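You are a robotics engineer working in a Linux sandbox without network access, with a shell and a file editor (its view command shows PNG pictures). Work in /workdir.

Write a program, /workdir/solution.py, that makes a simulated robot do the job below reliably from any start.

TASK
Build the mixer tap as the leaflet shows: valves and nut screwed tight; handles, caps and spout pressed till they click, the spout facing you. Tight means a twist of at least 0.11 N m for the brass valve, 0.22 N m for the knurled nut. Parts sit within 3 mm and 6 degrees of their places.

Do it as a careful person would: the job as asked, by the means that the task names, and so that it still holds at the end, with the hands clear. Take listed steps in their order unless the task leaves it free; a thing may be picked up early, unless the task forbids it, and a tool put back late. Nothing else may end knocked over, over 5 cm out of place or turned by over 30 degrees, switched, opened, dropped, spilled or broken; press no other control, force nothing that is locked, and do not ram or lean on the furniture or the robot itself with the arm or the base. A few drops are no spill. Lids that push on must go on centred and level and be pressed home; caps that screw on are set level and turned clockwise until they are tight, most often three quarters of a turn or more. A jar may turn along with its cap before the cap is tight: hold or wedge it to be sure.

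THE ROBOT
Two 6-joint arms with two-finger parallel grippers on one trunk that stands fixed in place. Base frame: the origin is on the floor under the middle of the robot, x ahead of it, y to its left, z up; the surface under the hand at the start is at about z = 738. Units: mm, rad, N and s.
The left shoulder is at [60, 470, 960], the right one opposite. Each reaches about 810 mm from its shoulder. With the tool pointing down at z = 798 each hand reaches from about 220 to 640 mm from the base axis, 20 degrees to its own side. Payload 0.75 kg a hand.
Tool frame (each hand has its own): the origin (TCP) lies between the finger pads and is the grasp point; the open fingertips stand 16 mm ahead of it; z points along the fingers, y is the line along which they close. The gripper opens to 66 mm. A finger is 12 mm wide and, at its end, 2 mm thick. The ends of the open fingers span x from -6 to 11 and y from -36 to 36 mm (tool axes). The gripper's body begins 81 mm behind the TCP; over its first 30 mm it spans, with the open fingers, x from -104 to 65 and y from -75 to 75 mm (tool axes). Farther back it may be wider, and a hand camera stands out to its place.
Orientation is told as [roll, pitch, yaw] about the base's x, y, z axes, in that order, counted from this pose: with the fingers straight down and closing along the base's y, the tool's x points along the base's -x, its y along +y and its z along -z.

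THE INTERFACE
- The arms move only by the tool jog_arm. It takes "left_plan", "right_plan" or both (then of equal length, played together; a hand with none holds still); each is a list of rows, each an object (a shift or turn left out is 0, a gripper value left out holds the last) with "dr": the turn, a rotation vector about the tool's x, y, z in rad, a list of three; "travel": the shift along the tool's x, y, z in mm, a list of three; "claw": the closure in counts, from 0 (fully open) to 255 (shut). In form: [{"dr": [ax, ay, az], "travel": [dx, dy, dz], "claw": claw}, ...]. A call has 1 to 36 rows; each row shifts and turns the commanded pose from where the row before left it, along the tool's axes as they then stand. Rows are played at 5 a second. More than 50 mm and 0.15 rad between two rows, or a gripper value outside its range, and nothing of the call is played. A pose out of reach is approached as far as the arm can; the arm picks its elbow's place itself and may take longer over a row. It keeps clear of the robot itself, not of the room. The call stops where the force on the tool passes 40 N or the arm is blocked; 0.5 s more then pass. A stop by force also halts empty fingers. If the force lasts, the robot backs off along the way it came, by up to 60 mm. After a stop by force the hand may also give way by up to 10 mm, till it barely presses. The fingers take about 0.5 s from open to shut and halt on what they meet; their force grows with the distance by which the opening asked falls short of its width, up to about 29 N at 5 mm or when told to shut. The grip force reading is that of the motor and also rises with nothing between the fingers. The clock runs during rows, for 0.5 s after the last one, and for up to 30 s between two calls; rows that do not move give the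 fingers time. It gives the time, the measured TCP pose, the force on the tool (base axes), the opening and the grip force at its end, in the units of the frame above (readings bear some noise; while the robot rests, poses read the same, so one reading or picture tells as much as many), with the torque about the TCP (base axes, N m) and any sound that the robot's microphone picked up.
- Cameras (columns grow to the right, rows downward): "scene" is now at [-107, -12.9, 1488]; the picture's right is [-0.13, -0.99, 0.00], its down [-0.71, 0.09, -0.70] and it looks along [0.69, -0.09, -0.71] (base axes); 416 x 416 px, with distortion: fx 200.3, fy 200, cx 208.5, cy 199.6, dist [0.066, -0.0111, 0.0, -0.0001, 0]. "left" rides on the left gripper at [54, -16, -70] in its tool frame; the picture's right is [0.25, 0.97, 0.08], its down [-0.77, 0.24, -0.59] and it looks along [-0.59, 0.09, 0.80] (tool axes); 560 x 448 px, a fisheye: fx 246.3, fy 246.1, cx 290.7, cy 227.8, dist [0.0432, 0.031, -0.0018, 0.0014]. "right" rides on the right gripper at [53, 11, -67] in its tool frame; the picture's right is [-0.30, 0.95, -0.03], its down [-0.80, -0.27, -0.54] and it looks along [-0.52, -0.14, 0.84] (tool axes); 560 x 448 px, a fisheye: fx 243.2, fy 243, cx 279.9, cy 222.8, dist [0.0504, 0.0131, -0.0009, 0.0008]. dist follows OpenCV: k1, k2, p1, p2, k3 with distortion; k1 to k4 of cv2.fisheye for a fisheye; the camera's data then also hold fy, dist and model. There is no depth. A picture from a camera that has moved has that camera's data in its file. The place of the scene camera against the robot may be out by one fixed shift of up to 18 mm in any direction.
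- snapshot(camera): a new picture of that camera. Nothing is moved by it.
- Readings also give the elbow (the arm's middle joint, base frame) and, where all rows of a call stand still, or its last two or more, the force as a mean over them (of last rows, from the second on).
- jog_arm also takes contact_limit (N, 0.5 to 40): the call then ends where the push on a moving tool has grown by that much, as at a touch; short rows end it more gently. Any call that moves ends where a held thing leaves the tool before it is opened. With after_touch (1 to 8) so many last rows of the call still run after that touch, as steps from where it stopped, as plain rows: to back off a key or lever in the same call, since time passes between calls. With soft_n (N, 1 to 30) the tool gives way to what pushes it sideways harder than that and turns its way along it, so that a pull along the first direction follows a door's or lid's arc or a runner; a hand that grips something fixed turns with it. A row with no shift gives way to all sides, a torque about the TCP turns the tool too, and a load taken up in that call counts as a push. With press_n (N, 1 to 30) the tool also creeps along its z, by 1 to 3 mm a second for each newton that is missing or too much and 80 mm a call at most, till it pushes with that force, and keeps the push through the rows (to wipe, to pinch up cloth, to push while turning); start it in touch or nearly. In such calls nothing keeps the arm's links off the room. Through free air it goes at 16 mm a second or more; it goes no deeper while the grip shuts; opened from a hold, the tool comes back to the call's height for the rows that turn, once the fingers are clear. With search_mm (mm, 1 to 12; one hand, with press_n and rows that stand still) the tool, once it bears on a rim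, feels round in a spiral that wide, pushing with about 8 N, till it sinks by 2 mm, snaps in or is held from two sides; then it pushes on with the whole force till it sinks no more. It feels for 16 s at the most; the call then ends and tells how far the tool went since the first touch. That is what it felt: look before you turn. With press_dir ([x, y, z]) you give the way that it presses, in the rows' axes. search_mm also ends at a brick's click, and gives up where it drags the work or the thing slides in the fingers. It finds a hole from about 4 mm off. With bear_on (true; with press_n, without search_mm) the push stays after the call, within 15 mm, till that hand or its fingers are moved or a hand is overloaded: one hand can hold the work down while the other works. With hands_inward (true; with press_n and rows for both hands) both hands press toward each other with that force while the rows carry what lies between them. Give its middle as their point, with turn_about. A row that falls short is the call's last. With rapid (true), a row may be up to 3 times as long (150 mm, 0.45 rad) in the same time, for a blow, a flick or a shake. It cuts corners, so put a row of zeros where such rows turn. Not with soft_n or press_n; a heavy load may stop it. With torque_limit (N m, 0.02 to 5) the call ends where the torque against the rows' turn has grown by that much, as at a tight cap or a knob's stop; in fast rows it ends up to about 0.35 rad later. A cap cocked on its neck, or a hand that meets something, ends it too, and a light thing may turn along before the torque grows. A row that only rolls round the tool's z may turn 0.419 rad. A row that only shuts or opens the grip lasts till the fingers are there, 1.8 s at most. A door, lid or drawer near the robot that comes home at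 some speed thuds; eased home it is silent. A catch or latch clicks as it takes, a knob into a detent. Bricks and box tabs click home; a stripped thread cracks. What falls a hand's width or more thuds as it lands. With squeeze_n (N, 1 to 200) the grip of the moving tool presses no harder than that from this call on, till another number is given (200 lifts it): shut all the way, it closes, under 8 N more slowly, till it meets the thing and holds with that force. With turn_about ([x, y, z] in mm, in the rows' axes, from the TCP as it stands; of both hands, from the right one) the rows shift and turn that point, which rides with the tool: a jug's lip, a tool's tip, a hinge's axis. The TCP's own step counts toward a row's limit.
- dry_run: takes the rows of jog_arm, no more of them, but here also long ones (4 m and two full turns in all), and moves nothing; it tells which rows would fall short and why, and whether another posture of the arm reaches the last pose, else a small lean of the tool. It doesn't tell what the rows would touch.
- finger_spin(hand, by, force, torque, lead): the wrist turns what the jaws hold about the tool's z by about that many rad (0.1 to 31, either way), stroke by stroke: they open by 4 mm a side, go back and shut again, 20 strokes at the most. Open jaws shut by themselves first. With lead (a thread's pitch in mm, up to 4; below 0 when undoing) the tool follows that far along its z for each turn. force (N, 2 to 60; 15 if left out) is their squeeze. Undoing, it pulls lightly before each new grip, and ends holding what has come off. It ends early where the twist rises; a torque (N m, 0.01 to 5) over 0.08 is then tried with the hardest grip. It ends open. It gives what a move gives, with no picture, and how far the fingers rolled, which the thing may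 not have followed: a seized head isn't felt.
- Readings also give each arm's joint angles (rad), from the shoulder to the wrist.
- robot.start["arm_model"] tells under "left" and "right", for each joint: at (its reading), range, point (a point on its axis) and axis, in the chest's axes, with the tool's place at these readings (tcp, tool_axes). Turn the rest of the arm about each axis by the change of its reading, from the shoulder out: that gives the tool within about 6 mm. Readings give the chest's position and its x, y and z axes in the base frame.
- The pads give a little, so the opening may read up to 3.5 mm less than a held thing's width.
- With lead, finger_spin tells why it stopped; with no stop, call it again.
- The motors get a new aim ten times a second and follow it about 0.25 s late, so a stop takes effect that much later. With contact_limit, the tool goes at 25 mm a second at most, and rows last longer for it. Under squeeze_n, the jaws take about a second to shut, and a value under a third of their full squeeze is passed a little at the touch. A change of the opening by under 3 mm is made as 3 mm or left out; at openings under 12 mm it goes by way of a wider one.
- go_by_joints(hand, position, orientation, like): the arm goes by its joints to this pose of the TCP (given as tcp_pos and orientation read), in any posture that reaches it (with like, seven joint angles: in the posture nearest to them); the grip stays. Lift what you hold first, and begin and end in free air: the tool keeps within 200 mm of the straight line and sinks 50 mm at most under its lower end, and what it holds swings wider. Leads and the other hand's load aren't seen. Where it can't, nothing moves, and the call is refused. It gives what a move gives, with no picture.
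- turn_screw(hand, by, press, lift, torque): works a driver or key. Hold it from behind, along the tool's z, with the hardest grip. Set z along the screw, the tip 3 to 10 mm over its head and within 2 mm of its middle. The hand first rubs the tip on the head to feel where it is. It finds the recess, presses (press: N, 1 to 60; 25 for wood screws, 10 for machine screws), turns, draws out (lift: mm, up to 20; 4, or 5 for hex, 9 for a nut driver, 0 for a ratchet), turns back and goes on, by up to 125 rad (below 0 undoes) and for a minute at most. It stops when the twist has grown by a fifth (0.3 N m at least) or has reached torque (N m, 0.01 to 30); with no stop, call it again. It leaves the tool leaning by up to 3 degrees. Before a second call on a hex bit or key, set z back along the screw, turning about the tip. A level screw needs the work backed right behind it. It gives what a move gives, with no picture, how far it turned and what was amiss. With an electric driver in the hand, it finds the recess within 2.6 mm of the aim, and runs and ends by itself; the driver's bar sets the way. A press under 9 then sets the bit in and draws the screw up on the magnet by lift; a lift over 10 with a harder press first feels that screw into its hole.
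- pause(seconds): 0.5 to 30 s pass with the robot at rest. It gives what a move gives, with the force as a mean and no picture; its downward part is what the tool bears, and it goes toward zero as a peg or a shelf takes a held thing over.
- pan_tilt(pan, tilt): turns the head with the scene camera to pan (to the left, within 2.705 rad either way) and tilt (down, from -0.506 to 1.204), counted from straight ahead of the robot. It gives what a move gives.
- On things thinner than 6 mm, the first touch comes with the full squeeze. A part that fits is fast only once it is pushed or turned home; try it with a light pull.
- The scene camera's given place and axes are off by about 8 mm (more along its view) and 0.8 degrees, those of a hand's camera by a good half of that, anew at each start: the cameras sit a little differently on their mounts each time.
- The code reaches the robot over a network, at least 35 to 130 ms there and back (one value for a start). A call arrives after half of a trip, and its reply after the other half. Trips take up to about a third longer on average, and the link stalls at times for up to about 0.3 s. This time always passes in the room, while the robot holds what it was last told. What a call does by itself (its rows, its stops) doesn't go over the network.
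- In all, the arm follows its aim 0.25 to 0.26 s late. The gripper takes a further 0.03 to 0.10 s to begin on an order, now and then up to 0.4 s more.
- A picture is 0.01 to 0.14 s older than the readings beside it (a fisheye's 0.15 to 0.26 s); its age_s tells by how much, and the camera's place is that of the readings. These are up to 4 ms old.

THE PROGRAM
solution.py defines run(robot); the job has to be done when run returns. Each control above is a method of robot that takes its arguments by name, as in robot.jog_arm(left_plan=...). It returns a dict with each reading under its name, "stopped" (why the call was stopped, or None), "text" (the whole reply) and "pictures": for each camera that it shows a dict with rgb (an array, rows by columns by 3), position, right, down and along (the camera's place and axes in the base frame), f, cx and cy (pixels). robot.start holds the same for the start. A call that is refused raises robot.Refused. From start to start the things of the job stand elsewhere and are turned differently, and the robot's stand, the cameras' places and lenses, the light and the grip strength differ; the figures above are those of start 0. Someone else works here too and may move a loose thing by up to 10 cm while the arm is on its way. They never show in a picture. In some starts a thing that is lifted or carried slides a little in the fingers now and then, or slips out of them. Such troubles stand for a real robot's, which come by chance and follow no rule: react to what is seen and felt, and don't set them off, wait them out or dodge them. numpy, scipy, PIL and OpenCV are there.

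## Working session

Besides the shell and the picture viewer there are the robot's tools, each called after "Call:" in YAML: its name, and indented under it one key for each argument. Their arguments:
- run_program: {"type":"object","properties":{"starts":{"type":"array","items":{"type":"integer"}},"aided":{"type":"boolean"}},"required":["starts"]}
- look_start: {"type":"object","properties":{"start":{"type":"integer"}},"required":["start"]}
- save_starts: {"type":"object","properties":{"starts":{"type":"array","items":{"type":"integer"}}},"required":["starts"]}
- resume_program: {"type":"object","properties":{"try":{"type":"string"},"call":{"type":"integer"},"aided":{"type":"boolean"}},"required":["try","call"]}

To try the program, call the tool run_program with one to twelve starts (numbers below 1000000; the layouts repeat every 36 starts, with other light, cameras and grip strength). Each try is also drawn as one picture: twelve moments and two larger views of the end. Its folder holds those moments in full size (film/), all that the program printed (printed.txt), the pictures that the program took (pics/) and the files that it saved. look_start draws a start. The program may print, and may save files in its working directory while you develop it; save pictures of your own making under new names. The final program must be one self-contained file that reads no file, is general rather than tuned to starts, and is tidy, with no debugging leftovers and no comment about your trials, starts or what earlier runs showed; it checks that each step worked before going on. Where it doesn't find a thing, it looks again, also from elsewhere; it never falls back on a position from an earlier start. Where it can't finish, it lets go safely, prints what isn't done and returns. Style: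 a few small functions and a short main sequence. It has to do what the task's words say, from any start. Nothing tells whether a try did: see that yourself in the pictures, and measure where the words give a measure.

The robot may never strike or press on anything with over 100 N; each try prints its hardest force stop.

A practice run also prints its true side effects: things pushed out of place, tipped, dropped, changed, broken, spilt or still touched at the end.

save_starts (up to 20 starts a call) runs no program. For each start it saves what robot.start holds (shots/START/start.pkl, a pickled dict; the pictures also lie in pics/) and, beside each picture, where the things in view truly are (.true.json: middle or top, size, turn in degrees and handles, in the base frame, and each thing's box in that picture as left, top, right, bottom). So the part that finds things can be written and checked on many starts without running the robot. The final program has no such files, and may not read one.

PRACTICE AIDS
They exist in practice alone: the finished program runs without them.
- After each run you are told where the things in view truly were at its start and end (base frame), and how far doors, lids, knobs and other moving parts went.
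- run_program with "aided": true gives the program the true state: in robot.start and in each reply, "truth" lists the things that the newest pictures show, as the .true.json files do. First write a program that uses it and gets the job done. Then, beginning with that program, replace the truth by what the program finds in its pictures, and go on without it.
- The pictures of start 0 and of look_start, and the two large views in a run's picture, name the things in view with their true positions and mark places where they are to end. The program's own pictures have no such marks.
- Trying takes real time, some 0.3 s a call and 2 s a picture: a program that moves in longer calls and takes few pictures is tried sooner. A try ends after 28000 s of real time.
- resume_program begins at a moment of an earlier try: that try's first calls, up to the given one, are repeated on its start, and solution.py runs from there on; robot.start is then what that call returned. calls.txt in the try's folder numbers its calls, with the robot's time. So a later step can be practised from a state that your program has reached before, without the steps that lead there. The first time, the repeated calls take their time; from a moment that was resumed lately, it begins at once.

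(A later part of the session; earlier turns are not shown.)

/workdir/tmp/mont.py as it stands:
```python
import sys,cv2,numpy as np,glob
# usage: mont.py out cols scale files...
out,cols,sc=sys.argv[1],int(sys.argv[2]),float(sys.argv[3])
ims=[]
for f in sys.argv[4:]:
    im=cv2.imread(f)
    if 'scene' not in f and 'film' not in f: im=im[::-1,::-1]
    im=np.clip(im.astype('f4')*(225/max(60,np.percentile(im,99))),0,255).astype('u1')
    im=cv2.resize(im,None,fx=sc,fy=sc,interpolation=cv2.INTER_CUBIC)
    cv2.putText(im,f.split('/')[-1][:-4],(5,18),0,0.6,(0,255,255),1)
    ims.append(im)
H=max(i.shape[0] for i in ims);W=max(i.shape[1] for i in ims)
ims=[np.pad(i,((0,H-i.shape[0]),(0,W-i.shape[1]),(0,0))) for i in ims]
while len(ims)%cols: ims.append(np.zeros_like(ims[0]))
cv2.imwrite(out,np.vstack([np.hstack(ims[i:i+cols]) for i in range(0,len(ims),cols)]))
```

View /workdir/runs/058_start262/film.png

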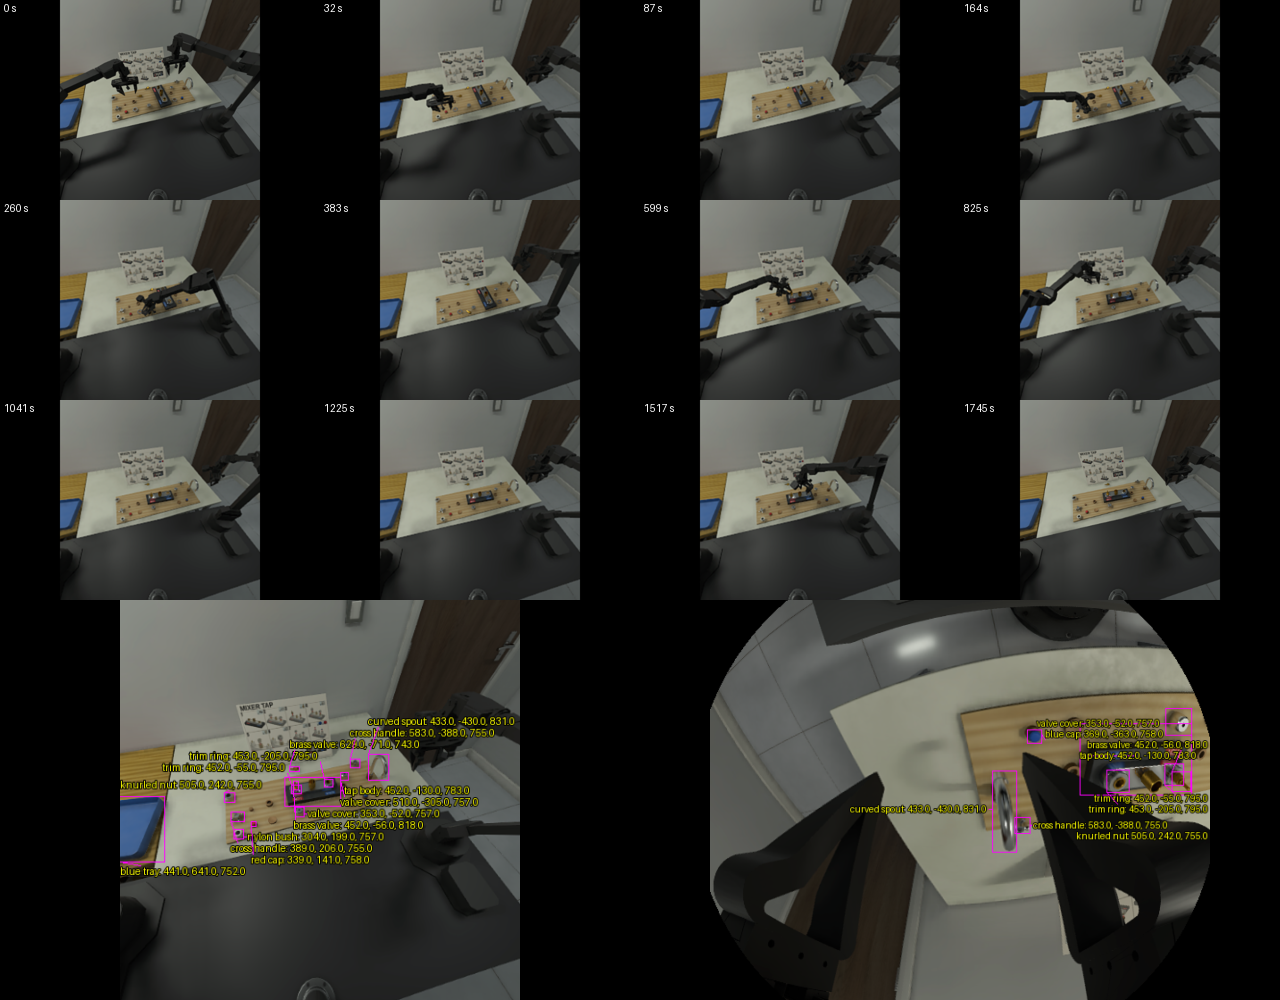

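View /workdir/runs/058_start248/film.png

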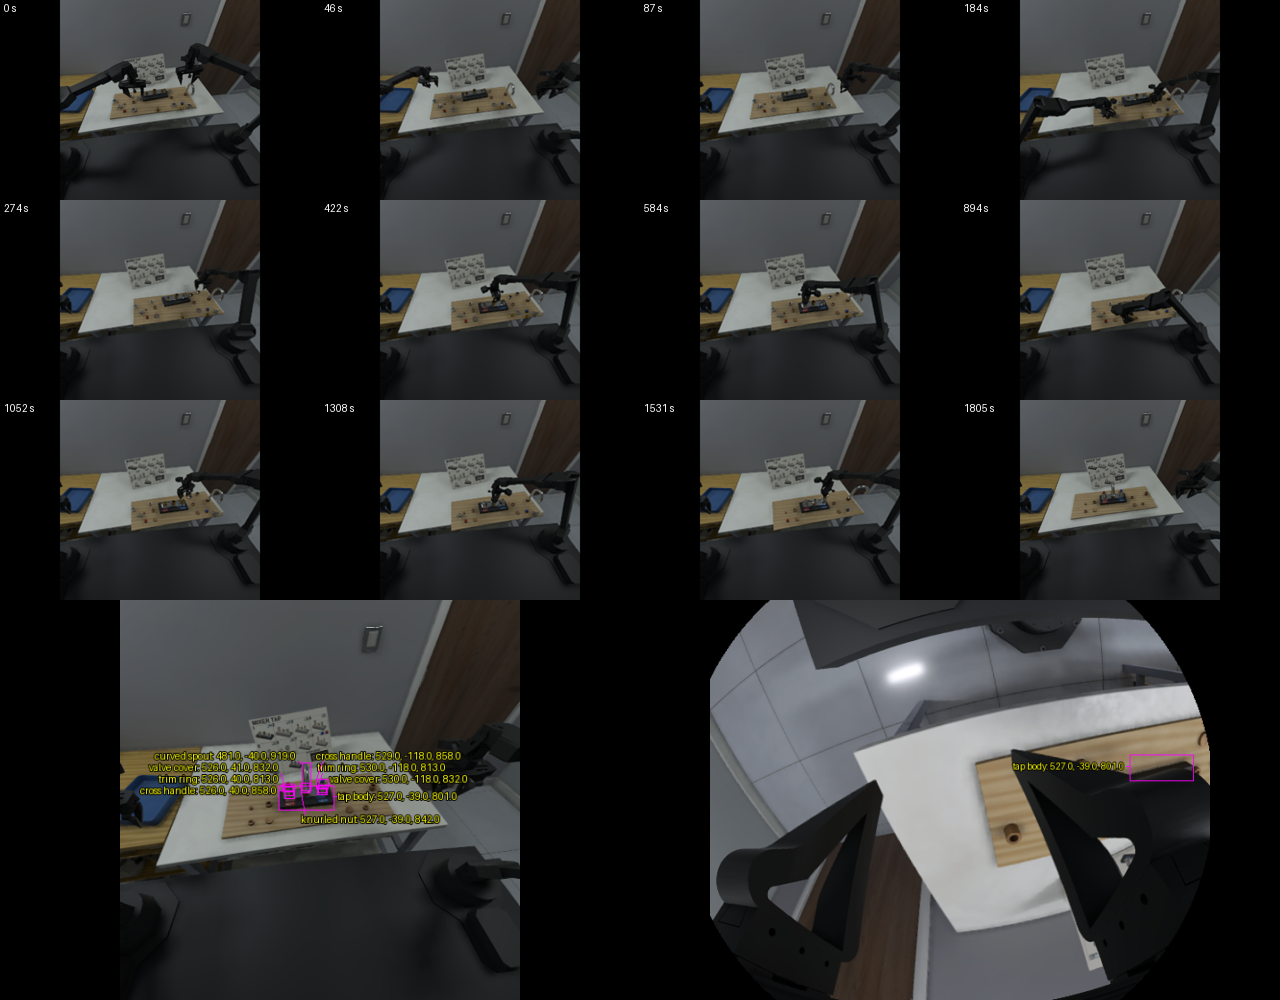

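```bash
cd /workdir; cat src/g1_handling.py src/g2_search.py
```

```text
# ---------------------------------------------------------------- picking and placing

PINCH = (2.5, 0, 11)


@dataclass
class Carry:
    """A way to bring a part to a frame; grip is the tool's pose in the part's frame."""
    cost: float
    part: Part
    arm: Arm
    grip: np.ndarray
    width: float
    frame: np.ndarray


def pinching(frame, turn=0, lean=0):
    """The tool's pose with its fingertips on both sides of the frame's origin."""
    return frame @ rz(turn) @ ry(lean) @ DOWN @ inv(at(*PINCH))


def grips_of(world, part, heights=None):
    """The (grip, width, cost) in which a part can be held, but for its symmetry."""
    kind, shape, found = KINDS[part.kind], world.shape(part.kind, np.eye(4)), []
    turns = {"valve": [pi / 6], "handle": [pi / 4], "spout": np.radians(np.arange(0, 360, 10))}.get(part.kind, [0])
    places = [(world.at(0, 0, height) @ rz(turn), width, 4 * rank + 6 * (1 + np.sin(turn)) * (part.kind == "spout"))
              for rank, (height, width) in enumerate(heights or kind.grips) for turn in turns]
    if part.kind == "handle":
        places.append((world.at(0, 0, 14.2), 56, 5))
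    elif abs(part.frame[2, 2]) < 0.5 and kind.height < WIDEST:
        places += [(world.at(0, 0, kind.height / 2) @ rx(tilt), kind.height, 4) for tilt in (-pi / 2, pi / 2)]
    for place, width, cost in places:
        points = hand_points(width * world.scale)
        margin = np.where(np.arange(len(points)) < len(GRIPPER_POINTS), 5, -1)
        for lean in np.radians(np.arange(-170, 181, 10) if place[2, 2] > 0.5 else np.arange(0, 60, 10)):
            grip = pinching(place, 0, lean)
            if (shape.distance(apply(grip, points), 6) > margin).all():
                found.append((grip, width * world.scale, cost))
    return found


def strain(arm, tools, rise=35):
    """How awkward each pose, and rising that far from it, is for an arm; infinite where it is out of reach."""
    raised = at(0, 0, rise) @ tools
    forearm, wrist, roll = np.moveaxis(arm.inverse(tools)[..., 3:], -1, 0)
    elbow, steep = arm.inverse(raised)[..., 2], -tools[..., 2, 2]
    cost = (12 * (1 - steep) + 0.1 * roll ** 2 + 0.2 * forearm ** 2 + 8 * (0.95 - elbow).clip(0)
            + 6 * (0.55 - wrist).clip(0) + 10 * (np.abs(roll - arm.bias[5]) - 2.8).clip(0))
    return np.where((steep > 0.45) & arm.reaches(tools) & arm.reaches(raised), cost, np.inf)


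def crowding(arm, tool, width, obstacles):
    """How tight the room is for the hand to come, open this wide, and lift; infinite where there is none."""
    points = hand_points(width)
    margin = np.r_[(-points[:, 2] / 14).clip(0, 6), np.full(len(FOREARM_POINTS), 8)]
    for place in (tool, tool @ at(0, 0, -45), at(0, 0, 35) @ tool, at(0, 0, 5) @ tool):
        room = (arm.gaps(arm.inverse(place), points, obstacles, 14) - margin).min()
        if room < 0:
            return np.inf
    return max(0, 5 - room) ** 2 / 4


def easiest(arm, frame, sides, grip, width, obstacles, rise=35):
    """The least cost of a grip among a part's symmetric poses, and the turn to that pose."""
    turns = np.array([rz(2 * pi * i / sides) for i in range(sides)])
    tools = frame @ turns @ grip
    strains, best = strain(arm, tools, rise), (np.inf, None)
    for i in np.argsort(strains):
        if strains[i] < best[0] - 0.2:
            cost = strains[i] + crowding(arm, tools[i], width + 10, obstacles)
            best = (cost, turns[i]) if cost < best[0] else best
    return best


def pickups(world, part, frame, grips):
    """The carries that can begin with the part lying at this frame."""
    obstacles, found = world.obstacles(part), []
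    for arm, (grip, width, extra) in product(world.arms, grips):
        cost, turn = easiest(arm, frame, KINDS[part.kind].sides, grip, width, obstacles)
        if cost < np.inf:
            found.append(Carry(cost + extra, part, arm, turn @ grip, width, frame))
    return found


def beginnings(world, part):
    """The carries that can begin now."""
    held = [Carry(0, part, arm, inv(arm.hold), arm.width, None) for arm in world.arms if arm.held is part]
    return held or pickups(world, part, part.frame, grips_of(world, part))


def best_carry(world, part, starts, frames):
    """The cheapest of these carries that can end at one of the frames."""
    kind, obstacles, best = KINDS[part.kind], world.obstacles(part), Carry(np.inf, part, None, None, 0, None)
    for start, frame in product(sorted(starts, key=lambda carry: carry.cost), frames):
        if start.cost < best.cost:
            cost, turn = easiest(start.arm, at(0, 0, 1) @ frame, kind.sides, start.grip, start.width,
                                 obstacles, 35 + kind.entry - kind.rest)
            if start.cost + 1.5 * cost < best.cost:
                best = replace(start, cost=start.cost + 1.5 * cost, frame=frame @ turn)
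    return best


def lying(world, kind):
    """A part's pose when it lies on its side, with its middle over the origin."""
    tilt, lift = {"bush": (1.41, 14.5), "valve": (pi / 2, 11)}.get(kind, (pi / 2, KINDS[kind].grips[0][1] / 2))
    return world.at(0, 0, lift) @ rx(tilt) @ world.at(0, 0, -KINDS[kind].height / 2) @ rz(pi / 2 * (kind == "spout"))


def free_spots(world, part, keep_out):
    """Places on the board with room round them, the roomiest first."""
    points = apply(world.board @ scaled(world.scale), lattice(range(-340, 301, 10), range(-115, 116, 10), [7]))
    room = (Shape(solids=world.solids(part).solids[1:]) + keep_out).distance(points, 70)
    spots = []
    while room.max() > 36 and len(spots) < 14:
        spots.append(points[room.argmax()])
        room[norm(points - spots[-1], axis=1) < 60] = 0
    return [at(*spot) @ world.at(0, 0, -7) for spot in spots]


def best_relay(world, part, seats, keep_out=Shape()):
    """The carry to a free spot from which the part is easiest to bring to one of the seats."""
    upright = [] if part.kind in ("valve", "spout") else [np.eye(4)]
    sideways = [rz(i * pi / 4) @ lying(world, part.kind) for i in range(8)]
    rests = upright if upright and part.frame[2, 2] > 0.7 else upright + sideways
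    starts, grips, best = beginnings(world, part), grips_of(world, part), (np.inf, None)
    for spot, rest in product(free_spots(world, part, keep_out), rests):
        first = best_carry(world, part, starts, [spot @ rest])
        if first.cost < best[0]:
            again = pickups(world, part, first.frame, grips)
            stranded = 100 - 30 * rest[2, 2] + abs(spot[1, 3]) / 5 if again else np.inf
            cost = first.cost + min(stranded, best_carry(world, part, again, seats).cost)
            best = (cost, first) if cost < best[0] else best
    if best[1] is None:
        raise Failed(f"the {part.kind} can't be taken where it lies")
    return best[1]


def approach(world, arm, part, grip, width):
    """Bring the open fingers round a part, looking again on the way.

    A dull or pale part matches poorly, so less will do once it has been searched for and found anew.
    """
    obstacles = world.obstacles(part)
    openings = [opening for opening in (WIDEST, width + 20, width + 10) if opening <= WIDEST]
    arm.open(min(openings, key=lambda opening: round(min(99, crowding(arm, part.frame @ grip, opening, obstacles)))))
    world.travel(arm, part.frame @ grip @ at(0, 0, -80 if part.kind == "spout" else -50))
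    turn = 0.001 if KINDS[part.kind].sides == 24 and abs(part.frame[2, 2]) > 0.8 else 0.1
    for share in (1, 0.4):
        support = refit(world, part, [world.look(arm)], np.multiply((0.02, 0.02, turn, 5, 5, 0.5), share))
        if support < 0.38 - 0.07 * min(world.retries, 2):
            raise Failed(f"the {part.kind} is not where it was")
        arm.settle(part.frame @ grip @ at(0, 0, -35), part.frame @ grip @ at(0, 0, -22), 3 * share)
    arm.move(part.frame @ grip, 4)
    if norm((arm.tool - part.frame @ grip)[:3, 3]) > 1.5:
        arm.settle(part.frame @ grip @ at(0, 0, -15), part.frame @ grip, 1.2)


def pick(world, carry):
    arm, part = carry.arm, carry.part
    if arm.held is part:
        return
    approach(world, arm, part, carry.grip, carry.width)
    arm.shut()
    if not -4.5 < arm.width - carry.width < 1.5:
        raise Failed(f"the fingers missed the {part.kind}")
    aside = apply(inv(arm.tool) @ part.frame @ carry.grip, PINCH)[1]
    arm.held, arm.hold = part, at(0, -aside, 0) @ inv(arm.tool) @ part.frame
    part.seat, part.fast = None, False
    arm.move(at(0, 0, 40) @ arm.tool, 6)


def watch(world, arm, *moves):
    """Look at the held part and at the tap: from where the hand is, and after each of these moves.

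    The hand that holds the spout sees it end on, so the other hand looks as well.
    """
    hold, views = arm.hold, []
    for move in (None, *moves):
        if move:
            move()
        seen = [world.look(each) for each in [world.other(arm)] * (arm.held.kind == "spout") + [arm]]
        if not all(view.located for view in seen):
            raise Failed("the tap is not where it was")
        views += [beside_fingers(arm, view) for view in seen]
        if arm.width < 3 or refit_hold(world, arm, views, hold) < 0.3:
            raise Failed(f"the {arm.held.kind} has slipped")


def lower(arm, goal, start, end):
    """Let the held part down gently along goal(height); tells the height at which it stops."""
    def height():
        return apply(arm.tool, arm.hold[:3, 3])[2] - apply(goal(0), arm.hold[:3, 3])[2]

    arm.run_in(goal(start + 14), goal(start - 2), push=0)
    stalls = 0
    while stalls < 2 and height() > end - 2.5:
        before = height()
        arm.move(goal(before - (6 if before > end + 8 and not stalls else 2.5)), 2, push=1 + 2 * stalls)
        stalls = stalls + 1 if height() > before - 0.8 else 0
    return height()


def release(world, arm):
    part, arm.held = arm.held, None
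    part.frame = arm.tool @ arm.hold
    arm.relax()
    arm.open(arm.width + 12)
    arm.move(arm.tool @ at(0, 0, -80 if part.kind == "spout" else -40))


def put_down(world, carry):
    arm = carry.arm

    def goal(height):
        return at(0, 0, height) @ carry.frame @ inv(arm.hold)

    pick(world, carry)
    world.travel(arm, goal(35))
    refit_hold(world, arm, [beside_fingers(arm, world.look(arm))], arm.hold)
    lower(arm, goal, 3, 0)
    release(world, arm)
    carry.part.frame = carry.frame
# ---------------------------------------------------------------- searching for loose parts

TINTS = {"wood": (0.03, -0.03), "grey": (-0.15, 0.3), "brass": (0.12, -0.55),
         "red": (0.9, 0.2), "blue": (-0.5, 0.9)}
SURE, LIKELY = 0.44, 0.31


def tint_map(world, view):
    """For each pixel, the number of its colour. Colours are told against the board's wood."""
    def chroma(colours):
        return np.log((colours[..., ::2] + 5) / (colours[..., 1:2] + 5))

    wood = apply(world.board, lattice(range(-340, 341, 20), range(-130, 131, 20), [0]))
    shown = view.shows(wood, world.solids())
    wood = np.median(view.values(view.image, wood)[shown if shown.any() else ...], 0)
    misses = [norm(chroma(view.image) - chroma(wood) - tint, axis=2) for tint in TINTS.values()]
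    return np.argmin(misses, 0).astype("u1")


def tinted(view, colour):
    """The pixels of a view that have this colour."""
    return (view.tints == list(TINTS).index(colour)).astype("f4")


def grounded(world, points):
    """The places on the table, the board or the body that lie under these points."""
    points, fixed = np.array(points), world.solids(*world.parts)
    points[:, 2] = world.board[2, 3] - 12 * world.scale
    for level in world.board[2, 3] + np.multiply((0, 8, 24.3, 48.7), world.scale):
        points[fixed.distance(points * (1, 1, 0) + (0, 0, level - 1), 1) < 0, 2] = level
    return points


def sites(world, views, colour):
    """The places round which the pictures are richest in bent edges and in this colour."""
    points = apply(between(world.board, world.table, 0.5), lattice(range(-600, 601, 5), range(-260, 221, 5), [0]))
    points, logs, shown = grounded(world, points), [], []
    for view in views:
        field = view.edge_map(1.0).astype("f4") / 1000
        total, straight, tint = (cv2.GaussianBlur(image, (0, 0), 13)
                                 for image in (norm(field, axis=2), field, tinted(view, colour)))
        rich = (0.01 + total - norm(straight, axis=2)) * (0.01 + tint).clip(0, 0.25)
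        logs.append(np.log(1e-6 + view.values(rich, points + (0, 0, 14))))
        shown.append(view.shows(points + (0, 0, 14), world.solids()))
    seen = np.sum(shown, 0)
    score = np.exp(np.sum(logs, 0, where=np.array(shown)) / seen.clip(1)) * (seen > 2)
    score[points[:, 2] > world.board[2, 3] + 15] *= 0.15
    for _ in range(30):
        site = points[score.argmax()]
        score -= 1.2 * score.max() * np.exp(-0.5 * (norm((points - site)[:, :2], axis=1) / 18) ** 2)
        yield site


def upended(world, kind):
    """A part's pose upside down. A ring counts as the same either side up."""
    return np.eye(4) if kind == "ring" else world.at(0, 0, KINDS[kind].height) @ rx(pi)


def rests(world, kind, site):
    """The poses in which a part may lie there: any side up, on each level nearby or across a step."""
    x, y, z = (grounded(world, site + around(16, 18)) - site).round(1).T
    planes = [at(0, 0, level) for level in {0, *z}]
    for tilt in (0.3, 0.5, 0.7) if np.ptp(z) > 9 else ():
        edge = np.array([y @ z, -x @ z, 1e-6])
        planes.append(pose([*edge * tilt / norm(edge), 0, 0, z.min() + 17 * tilt]))
    upright = np.eye(4), upended(world, kind)
    poses = [rz(i * pi / 6) @ way for i in range(max(1, 12 // KINDS[kind].sides)) for way in upright]
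    poses += [rz(i * pi / 6) @ lying(world, kind) for i in range(0 if kind == "ring" else 12)]
    return [at(*site) @ plane @ way for plane, way in product(planes, poses)]


def clearest(world, views, point):
    """The six views that show this place best."""
    spots, solids = point + around(8, 16), world.solids()
    worth = [view.shows(spots, solids).mean() ** 2 / norm(view.eye - point) for view in views]
    return [views[i] for i in np.argsort(worth)[:-7:-1]]


def merit(world, views, part):
    """Fit a supposed part closely; tells how well its edges, its colour and its way of lying agree."""
    solids, views = world.solids(), clearest(world, views, middle_of(world, part))
    for share in (1, 1, 0.4):
        fit, placed = fit_part(world, part.kind, part.frame, middle_of(world, part), views,
                               np.multiply((0.1, 0.1, 0.15, 3, 3, 2), share), solids)
        fit = fit.thinned().search(500, 1, 1.0, (3, 2))
        part.frame = placed(fit.x)
        if fit.support < 0.28:
            return 0
    inner = part.frame @ world.at(0, 0, KINDS[part.kind].height / 10) @ scaled(0.8 * world.scale)
    coloured = sum(view.values(tinted(view, part.colour), apply(inner, edges[:, 0])).sum()
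                   for view, edges in fit.outlines if len(edges))
    found, points = np.concatenate(fit.found), world.shape(part.kind, part.frame).edges[:, 0]
    if coloured < len(found) / 2 or solids.distance(points).min() < -7:
        return 0
    sunk = (grounded(world, points) - points)[:, 2].clip(0).mean()
    on_body = middle_of(world, part)[2] > world.board[2, 3] + 29
    return (found.sum() / (len(found) + 50 * (part.colour == "grey"))
            + 0.02 * part.frame[2, 2] - 0.025 * sunk - 0.07 * on_body)


def matches(world, views, kind, colour, frames):
    """The best matches near any of these frames, each with its merit."""
    parts, scores = [Part(kind, colour, frame) for frame in frames], []
    near = clearest(world, views, middle_of(world, parts[0]))[:4]
    for part in parts:
        fit, placed = fit_part(world, kind, part.frame, middle_of(world, part), near, (0.01, 0.01, 0.15, 10, 10, 0.1))
        draws, agreement = fit.thinned().guesses(2000 if kind == "valve" else 600, 1.5)
        part.frame = placed(draws[0])
        scores.append(agreement[0])
    found = [(merit(world, views, parts[i]), parts[i]) for i in np.argsort(scores)[-3:]]
    reverse = Part(kind, colour, max(found, key=lambda match: match[0])[1].frame @ upended(world, kind))
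    return found + [(merit(world, views, reverse), reverse)]


def settled(world, part):
    """The nearest pose in which a part can truly lie: square on what is under it, a valve on one of its flats."""
    middle, axis = middle_of(world, part), part.frame[:3, 2]
    heading, tilt = rz(np.arctan2(axis[0], -axis[1])), np.arctan2(norm(axis[:2]), axis[2])
    roll = 0 if part.kind == "valve" and abs(axis[2]) < 0.7 else yaw_of(inv(heading @ rx(tilt)) @ part.frame)
    tilt -= wrap(4 * tilt) / 4 * (abs(wrap(4 * tilt)) < 0.36)
    frame = at(*middle) @ heading @ rx(tilt) @ rz(roll) @ world.at(0, 0, -KINDS[part.kind].height / 2)
    gap = world.shape(part.kind, frame).edges[:, 0, 2].min() - grounded(world, [middle])[0, 2]
    return at(0, 0, -gap * (abs(gap) < 4)) @ frame


def missing(world, colour):
    """The kinds of this colour of which a part has yet to be found."""
    lack = Counter(step[:2] for step in STEPS) - Counter((part.kind, part.colour) for part in world.parts)
    return [kind for kind, its in lack if its == colour]


def accept(world, found, least):
    """Take the best of these matches for missing parts, each in a place of its own."""
    for worth, part in sorted(found, key=lambda match: -match[0]):
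        free = world.solids("board", "body").distance(middle_of(world, part)[None]) > 3
        if worth > least and free and part.kind in missing(world, part.colour):
            part.seat = seat_of(world, part)
            if part.seat is None and part.kind != "spout":
                part.frame = settled(world, part)
            world.parts.append(part)
    return found


def find_parts(world, views):
    """Search the pictures for all parts that are neither held nor on the tap: first where they were."""
    former = [part for part in world.standing() if part.seat is None]
    world.parts = [part for part in world.parts if part not in former]
    if missing(world, "chrome"):
        find_spout(world, views, [part.frame for part in former if part.kind == "spout"])
    found = accept(world, [(merit(world, views, part), part) for part in former if part.kind != "spout"], SURE)
    for colour in TINTS:
        for site in sites(world, views, colour):
            if not missing(world, colour):
                break
            found += accept(world, [match for kind in missing(world, colour)
                                    for match in matches(world, views, kind, colour, rests(world, kind, site))], SURE)
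    accept(world, found, LIKELY)


def find_spout(world, views, former):
    """The spout stands in its holder or on the tap, turned any way, or else it lies somewhere."""
    def match(frames, sigmas, count):
        guesses = []
        for frame in frames:
            middle = apply(frame, (0, -30, 110))
            fit, placed = fit_part(world, "spout", frame, middle, clearest(world, views, middle)[:4], sigmas)
            draws, agreement = fit.guesses(count, 2.0)
            guesses.append((agreement[0], Part("spout", "chrome", placed(draws[0]))))
        best = [part for _, part in sorted(guesses, key=lambda guess: -guess[0])[:6]]
        return [(refit(world, part, clearest(world, views, middle_of(world, part)), (0.03, 0.03, 0.05, 3, 3, 3)), part)
                for part in best]

    turns = [rz(i * pi / 12) for i in range(24)]
    stands = world.board @ world.at(*HOLDER), world.body @ world.at(0, 0, KINDS["spout"].rest)
    found = match(former + [stand @ turn for stand, turn in product(stands, turns)], (0.04, 0.04, 0.08, 4, 4, 1), 2000)
    accept(world, found, SURE)
    if missing(world, "chrome"):
        spots = apply(world.board, lattice(range(-440, 441, 80), range(-160, 161, 80), [0]))
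        frames = [at(*spot) @ turn @ lying(world, "spout") @ side
                  for spot, turn, side in product(spots, turns, turns[::12])]
        accept(world, found + match(frames, (0.06, 0.06, 0.08, 28, 28, 6), 3000), LIKELY)


def look_round(world, attempt=0):
    """Find the board, the body and all loose parts afresh."""
    world.park()
    views = survey(world, attempt) if world.parts else []
    if len(views) < 20:
        world.park()
        world.overview(attempt)
        views = survey(world, attempt)
    if len(views) < 13:
        raise Failed("the board and the body are not in sight")
    for view in views:
        view.tints = tint_map(world, view)
    find_parts(world, views)
```

```bash
cd /workdir; cat src/i_assembly.py
```

```text
# ---------------------------------------------------------------- building the tap

def seats_of(world, kind, x):
    """The poses on the body in which a part may be set down."""
    return [world.at(x, 0, KINDS[kind].rest) @ rz(i * pi / 12) for i in range(4 if kind == "valve" else 1)]


def fetch(world, kind, colour, x):
    """Take a part so that it can go on its seat; if need be, lay it down elsewhere first."""
    if kind == "spout" and not any(arm.held for arm in world.arms):
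        bring_near(world, for_spout)
    for _ in range(4):
        parts = [arm.held for arm in world.arms if arm.held] or world.loose(kind, colour)
        uncover(world, parts)
        seats = [world.body @ seat for seat in seats_of(world, kind, x)]
        carry = min((best_carry(world, part, beginnings(world, part), seats) for part in parts),
                    key=lambda carry: min(carry.cost, 99) + norm((carry.part.frame - seats[0])[:2, 3]) / 50)
        if carry.cost < np.inf:
            seat = inv(world.body) @ carry.frame
            pick(world, carry)
            return carry.arm, seat
        put_down(world, best_relay(world, carry.part, seats))
    raise Failed(f"the {kind} can't be brought to its seat")


def lift_off(arm):
    """Lift the held part off the tap, unless a light pull shows that its seat has caught it."""
    start = arm.tool
    arm.move(at(0, 0, 16) @ start, 4, push=0)
    free = (arm.tool - start)[2, 3] > 3.5
    arm.move(at(0, 0, 30 * free) @ start, 4, push=0)
    return free


def insert(world, arm, seat):
    """Set the held part into its seat with a light touch, trying round it where it meets the rim."""
    kind = KINDS[arm.held.kind]
    depth, off = (kind.entry - kind.rest) * world.scale, (0, 0)

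    def goal(height):
        return at(*off, height) @ world.body @ seat @ inv(arm.hold)

    world.travel(arm, goal(depth + 35))
    if arm.held.kind == "spout":
        stand_by(world, world.other(arm))
    world.ear.clicked, heights = False, []
    for attempt in range(12):
        off = around(1, 0.7 * np.sqrt(attempt), phase=2.4 * attempt)[0, :2]
        watch(world, arm, lambda: arm.run_in(goal(depth + 16), goal(depth + 7)))
        if arm.settle(goal(depth + 16), goal(depth + 6), 0.9) > 4.5:
            raise Failed(f"the {arm.held.kind} does not come over its seat")
        heights.append(lower(arm, goal, depth, 0))
        deep_enough = max(2, depth / 2) + min(3, 0.6 * attempt)
        if heights[-1] < min(deep_enough, min(heights) + 1) or world.ear.clicked or not lift_off(arm):
            return
    raise Failed(f"the {arm.held.kind} does not go in")


def swivel(world, arm, seat):
    """Turn the held part in its seat to point the right way; False if it already does, or is fast."""
    foot = at(*(arm.tool @ arm.hold)[:3, 3])
    angle = yaw_of(world.body @ seat @ inv(arm.tool @ arm.hold))
    if world.ear.clicked or abs(angle) < 0.022:
        return False
    arm.move(at(0, 0, 1) @ foot @ rz(angle) @ inv(foot) @ arm.tool, 4, push=0)
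    return True


def square_up(world, arm, seat):
    """Look and swivel by turns, where the held part has to point a certain way."""
    for _ in range(3 if KINDS[arm.held.kind].sides <= 4 and not world.ear.clicked else 0):
        watch(world, arm)
        if not swivel(world, arm, seat):
            return


def push_home(arm, most):
    """Push down harder and harder, till it clicks or has sunk that far."""
    start = arm.tool
    for push in range(5, 33, 3):
        sunk = (start - arm.tool)[2, 3]
        if arm.ear.clicked or arm.stopped or sunk > most or arm.force[2] > 36:
            return
        arm.move(at(0, 0, -sunk) @ start, push=push)


def inspect(world, arm, part):
    """Look at a part on the tap, at the spout or in doubt from more sides; tells the height of its foot."""
    views, seat = [], part.seat
    for yaw in (None, -1, 1):
        tool = yaw and viewpoint(world, arm, apply(world.body @ seat, (0, 0, KINDS[part.kind].height)), 50, yaw)
        if tool is not None:
            world.travel(arm, tool)
        views.append(world.look(arm))
        if part.kind == "spout" and len(views) < 3:
            continue
        part.frame = world.body @ seat
        if refit(world, part, views, (0.03, 0.03, 0.08, 0.7, 0.7, 3)) > 0.33 and seat_of(world, part) is not None:
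            part.seat = seat_of(world, part)
            part.frame = world.body @ part.seat
            return part.seat[2, 3] / world.scale
    part.seat = None
    raise Failed(f"the {part.kind} is not in its seat")


def arm_over(world, part):
    return min(world.arms, key=lambda arm: norm(part.frame[:3, 3] - arm.shoulder))


def screw(world, part):
    """Turn a part clockwise, stroke by stroke, until it is tight."""
    kind, arm = KINDS[part.kind], arm_over(world, part)
    height, width = kind.grips[0]
    width *= np.cos(pi / kind.sides)
    grips = [pinching(world.at(0, 0, height), i * pi / 3) @ at(PINCH[0], 0, 0) for i in range(6)]
    grip = min(grips, key=lambda grip: abs((arm.inverse(part.frame @ grip) - arm.bias)[5] + 2.35))

    def goal(rise):
        return at(0, 0, rise) @ world.body @ part.seat @ grip

    arm.open()
    world.travel(arm, goal(50))
    world.look(arm)
    arm.run_in(goal(35), goal(20))
    world.look(arm)
    loose = None
    for _ in range(12):
        arm.settle(goal(10), goal(0), 1)
        arm.shut()
        if not -4.5 < arm.width - width * world.scale < 3.5:
            raise Failed(f"the fingers missed the {part.kind}")
        arm.move(arm.tool, push=3)
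        first = arm.angles[5]
        arm.roll(0.3, 0.1, torque_limit=0.12)
        loose = np.clip(arm.twist, 0, 0.2) if loose is None else loose
        if not arm.stopped:
            arm.roll(2.55 - arm.aim[5], 0.145, torque_limit=0.12)
        for _ in range(10 if arm.stopped else 0):
            if arm.twist < loose + kind.twist:
                arm.roll(0.035, 0.1)
        part.fast = arm.twist > loose + kind.twist
        turned = arm.angles[5] - first
        sunk = min(1.8 * turned / (2 * pi), part.seat[2, 3] - kind.level * world.scale)
        part.seat = at(0, 0, -sunk) @ part.seat @ rz(-turned)
        arm.open()
        if part.fast:
            break
        back = (arm.angles[5] + 2.9) // (pi / 3) * pi / 3
        arm.relax()
        arm.roll(-back, 0.4)
        grip = grip @ rz(-back)
    arm.move(at(0, 0, 45) @ arm.tool)
    arm.anchor()
    return arm


def press(world, part):
    """Press on a part's top with the fingertips."""
    kind, arm = KINDS[part.kind], arm_over(world, part)
    grips = np.array([world.at(0, 0, kind.height) @ rz(i * pi / 6) @ ry(lean) @ DOWN @ at(-3.5, 0, -16)
                      for i in range(12) for lean in (0, 0.15)])
    grip = grips[strain(arm, part.frame @ grips).argmin()]

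    def goal(height):
        return at(0, 0, height) @ part.frame @ grip

    arm.open(kind.press_width * world.scale)
    world.travel(arm, goal(35))
    world.look(arm)
    arm.settle(goal(16), goal(5), 0.9)
    world.ear.clicked = False
    arm.run_in(goal(16), goal(-1), push=0)
    push_home(arm, part.seat[2, 3] - kind.level * world.scale + 3)
    sunk = np.clip((goal(0) - arm.tool)[2, 3], 0, part.seat[2, 3] - kind.level * world.scale)
    part.seat, part.fast = at(0, 0, -sunk) @ part.seat, world.ear.clicked or not kind.clicks
    arm.relax()
    arm.move(at(0, 0, 35) @ arm.tool)
    arm.anchor()
    arm.open()
    return arm


def press_collar(world, spout):
    """Take the spout just over its collar, so that the fingers can't slide down, and press it home."""
    seat = seats_of(world, "spout", 0)[0]
    spout.seat = seat @ rz(yaw_of(spout.seat))
    spout.frame = world.body @ spout.seat
    carries = pickups(world, spout, spout.frame, grips_of(world, spout, [(42, 18.2)]))
    if not carries:
        raise Failed("the spout's collar is out of reach")
    carry = min(carries, key=lambda carry: carry.cost)
    arm = carry.arm
    take_hold(world, arm, lambda: spout.frame @ carry.grip, carry.width + 14)
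    arm.shut()
    arm.held, arm.hold = spout, inv(arm.tool) @ spout.frame
    for _ in range(2):
        swivel(world, arm, seat)
    push_home(arm, 6)
    release(world, arm)
    spout.fast = world.ear.clicked


def fasten(world, part):
    """Screw or press a part home where its kind needs that. A click proves it, or else its height."""
    kind = KINDS[part.kind]
    if part.kind == "spout":
        press_collar(world, part)
    elif kind.clicks:
        press(world, part)
    elif kind.twist or kind.press_width:
        arm = screw(world, part) if kind.twist else press(world, part)
        part.fast &= inspect(world, arm, part) < kind.level + 3.5
    else:
        part.fast = True


def mount(world, name, colour, x):
    """One step of the leaflet: put the part on, make it fast and check it."""
    kind = KINDS[name]
    part = next((part for part in world.parts
                 if part.kind == name and part.seat is not None and abs(part.seat[0, 3] - x) < 20), None)
    if part and kind.clicks and not part.fast:
        part.seat = part = None
    if part is None:
        arm, seat = fetch(world, name, colour, x)
        part = arm.held
        insert(world, arm, seat)
        if kind.clicks:
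            square_up(world, arm, seat)
            push_home(arm, 4.5)
            arm.relax()
            square_up(world, arm, seat)
        if norm((arm.tool @ arm.hold - world.body @ seat)[:2, 3]) > 12 and not world.ear.clicked:
            raise Failed(f"the {name} is beside its seat")
        part.seat, part.fast = seat, kind.clicks and world.ear.clicked
        release(world, arm)
        if not part.fast:
            inspect(world, arm, part)
    if not part.fast:
        fasten(world, part)
    if not part.fast:
        raise Failed(f"the {name} is not home")


def back_off(world):
    """Free both hands of whatever they touch, keeping only a part that is truly held."""
    for arm in world.arms:
        arm.relax()
        arm.held, arm.busy = arm.held if arm.width > 3 else None, False
        if arm.from_home > 60:
            if not arm.held:
                arm.open(arm.width + 12)
            arm.move(at(0, 0, 40) @ arm.tool if arm.held else arm.tool @ at(0, 0, -40), push=0)
        arm.anchor()


def unload(world, *but):
    """Lay down what the hands hold, but for the named kinds."""
    for arm in world.arms:
        if arm.held and arm.held.kind not in but:
            set_aside(world, arm.held, world.body, Shape())


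def tried(world, job, *details):
    """Whether a job worked."""
    try:
        job(world, *details)
    except (Failed, ValueError, world.robot.Refused) as trouble:
        print(f"Trouble: {trouble}.")
        return False
    return True


def persist(world, job, *details):
    """Do a job; where it fails, free the hands, look round afresh and try again. Tells whether it got done."""
    for attempt in range(1, 8):
        world.retries = attempt - 1
        if tried(world, job, *details):
            return True
        tried(world, back_off)
        if not tried(world, unload, "spout"):
            tried(world, back_off)
        tried(world, look_round, attempt)
    return False


def prepare(world):
    """Find everything, and note where the board lies."""
    for arm in world.arms:
        calibrate(arm)
    for attempt in range(4):
        if tried(world, look_round, attempt) and len(world.parts) == len(STEPS):
            world.berth = world.board
            return
        back_off(world)
    raise Failed("not all parts are in sight")


def run(robot):
    world, left = World(robot), list(STEPS)
    if tried(world, prepare):
        if not persist(world, face_front):
            print("Not done: the body does not face the robot.")
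        while left and persist(world, mount, *left[0]):
            left.pop(0)
        if not persist(world, unload):
            print("Not done: a hand still holds a part.")
        if not persist(world, put_back):
            print("Not done: the board is not back in its place.")
    tried(world, World.park)
    if left:
        print("Not mounted:", ", ".join(name for name, _, _ in left))
```

```bash
cd /workdir; ls runs/058_start248/pics/*.png | tail -14; cat dev/mont.py; sed -n 1,75p src/b_shapes.py; grep -n "left the tool" -B6 -A6 runs/058_start262/calls.txt | cut -c1-200; head -3 runs/058_start262/calls.txt | cut -c1-200
```

```text
runs/058_start248/pics/851_right.png
runs/058_start248/pics/853_right.png
runs/058_start248/pics/870_right.png
runs/058_start248/pics/872_right.png
runs/058_start248/pics/883_left.png
runs/058_start248/pics/884_right.png
runs/058_start248/pics/886_left.png
runs/058_start248/pics/887_right.png
runs/058_start248/pics/897_left.png
runs/058_start248/pics/898_right.png
runs/058_start248/pics/909_left.png
runs/058_start248/pics/916_right.png
runs/058_start248/pics/933_left.png
runs/058_start248/pics/934_right.png
import sys,cv2,numpy as np,glob
run,out=sys.argv[1],sys.argv[2];ims=[]
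for n in sys.argv[3:]:
    f=glob.glob(f'/workdir/runs/{run}/pics/{int(n):03d}_*.png')[0];im=cv2.imread(f);im=cv2.resize(im,(560,448))
    im=(255*(im/255.)**0.65).astype('u1');cv2.putText(im,f.split('/')[-1],(5,20),0,0.6,(0,255,255),2);ims.append(im)
c=3
while len(ims)%c: ims.append(0*ims[0])
cv2.imwrite(out,np.vstack([np.hstack(ims[i:i+c]) for i in range(0,len(ims),c)]))
# ---------------------------------------------------------------- shapes

class Shape:
    """Convex solids and samples of their edges.

    A solid is (planes, middle, radius). A sample is a point, a tangent and two normals: it is
    part of the outline unless both normals face the eye or both face away.
    """

    def __init__(self, edges=(), solids=()):
        self.edges = np.reshape(edges, (-1, 4, 3))
        self.solids = list(solids)

    def __add__(self, other):
        return Shape(np.vstack([self.edges, other.edges]), self.solids + other.solids)

    def moved(self, frame):
        scale, back = norm(frame[:3, 0]), inv(frame)
        edges = self.edges @ frame[:3, :3].T
        edges[:, 0] += frame[:3, 3]
        return Shape(edges, [(planes @ back * scale, apply(frame, middle), radius * scale)
                             for planes, middle, radius in self.solids])

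    def hides(self, points, eye):
        hidden = np.zeros(len(points), bool)
        length = norm(eye - points, axis=1)
        ray = (eye - points) / length[:, None]
        for planes, middle, radius in self.solids:
            off = eye - middle
            near = np.flatnonzero(off @ off - (ray @ off) ** 2 < radius ** 2)
            if len(near):
                rate = ray[near] @ planes[:, :3].T + 1e-9
                cut = -(points[near] @ planes[:, :3].T + planes[:, 3] + 0.2) / rate
                leave = np.where(rate > 0, cut, length[near, None]).min(1)
                hidden[near] |= np.where(rate < 0, cut, 0).max(1) < leave
        return hidden

    def outline(self, eye):
        facing = ((eye - self.edges[:, :1]) * self.edges[:, 2:]).sum(2)
        edges = self.edges[facing.prod(1) <= 0]
        return edges[~self.hides(edges[:, 0], eye)]

    def distance(self, points, most=30):
        """How far each point is at least from the solids."""
        gap = np.full(len(points), float(most))
        low, high = points.min(0), points.max(0)
        for planes, middle, radius in self.solids:
            if norm(middle - middle.clip(low, high)) < radius + most:
                near = ((points - middle) ** 2).sum(1) < (radius + most) ** 2
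                outside = (points[near] @ planes[:, :3].T + planes[:, 3]).max(1)
                gap[near] = np.minimum(gap[near], outside)
        return gap


def solid(corners):
    corners = np.array(corners, float)
    middle = (corners.min(0) + corners.max(0)) / 2
    planes = np.unique(ConvexHull(corners).equations.round(4), axis=0)
    return Shape(solids=[(planes, middle, norm(corners - middle, axis=1).max())])


def line(start, end, step=4):
    way = np.subtract(end, start)
    count = max(1, int(norm(way) / step))
    return Shape([[start + way * (i + 0.5) / count, way / norm(way), 0 * way, 0 * way]
                  for i in range(count)])


def join(shapes):
    return sum(shapes, Shape())


def loop(corners, z, step=5):
    return join(line((*a, z), (*b, z), step) for a, b in zip(corners, np.roll(corners, 1, 0)))

1 0.8 s go_by_joints
2 4.2 s jog_arm
3 5.6 s jog_arm
```

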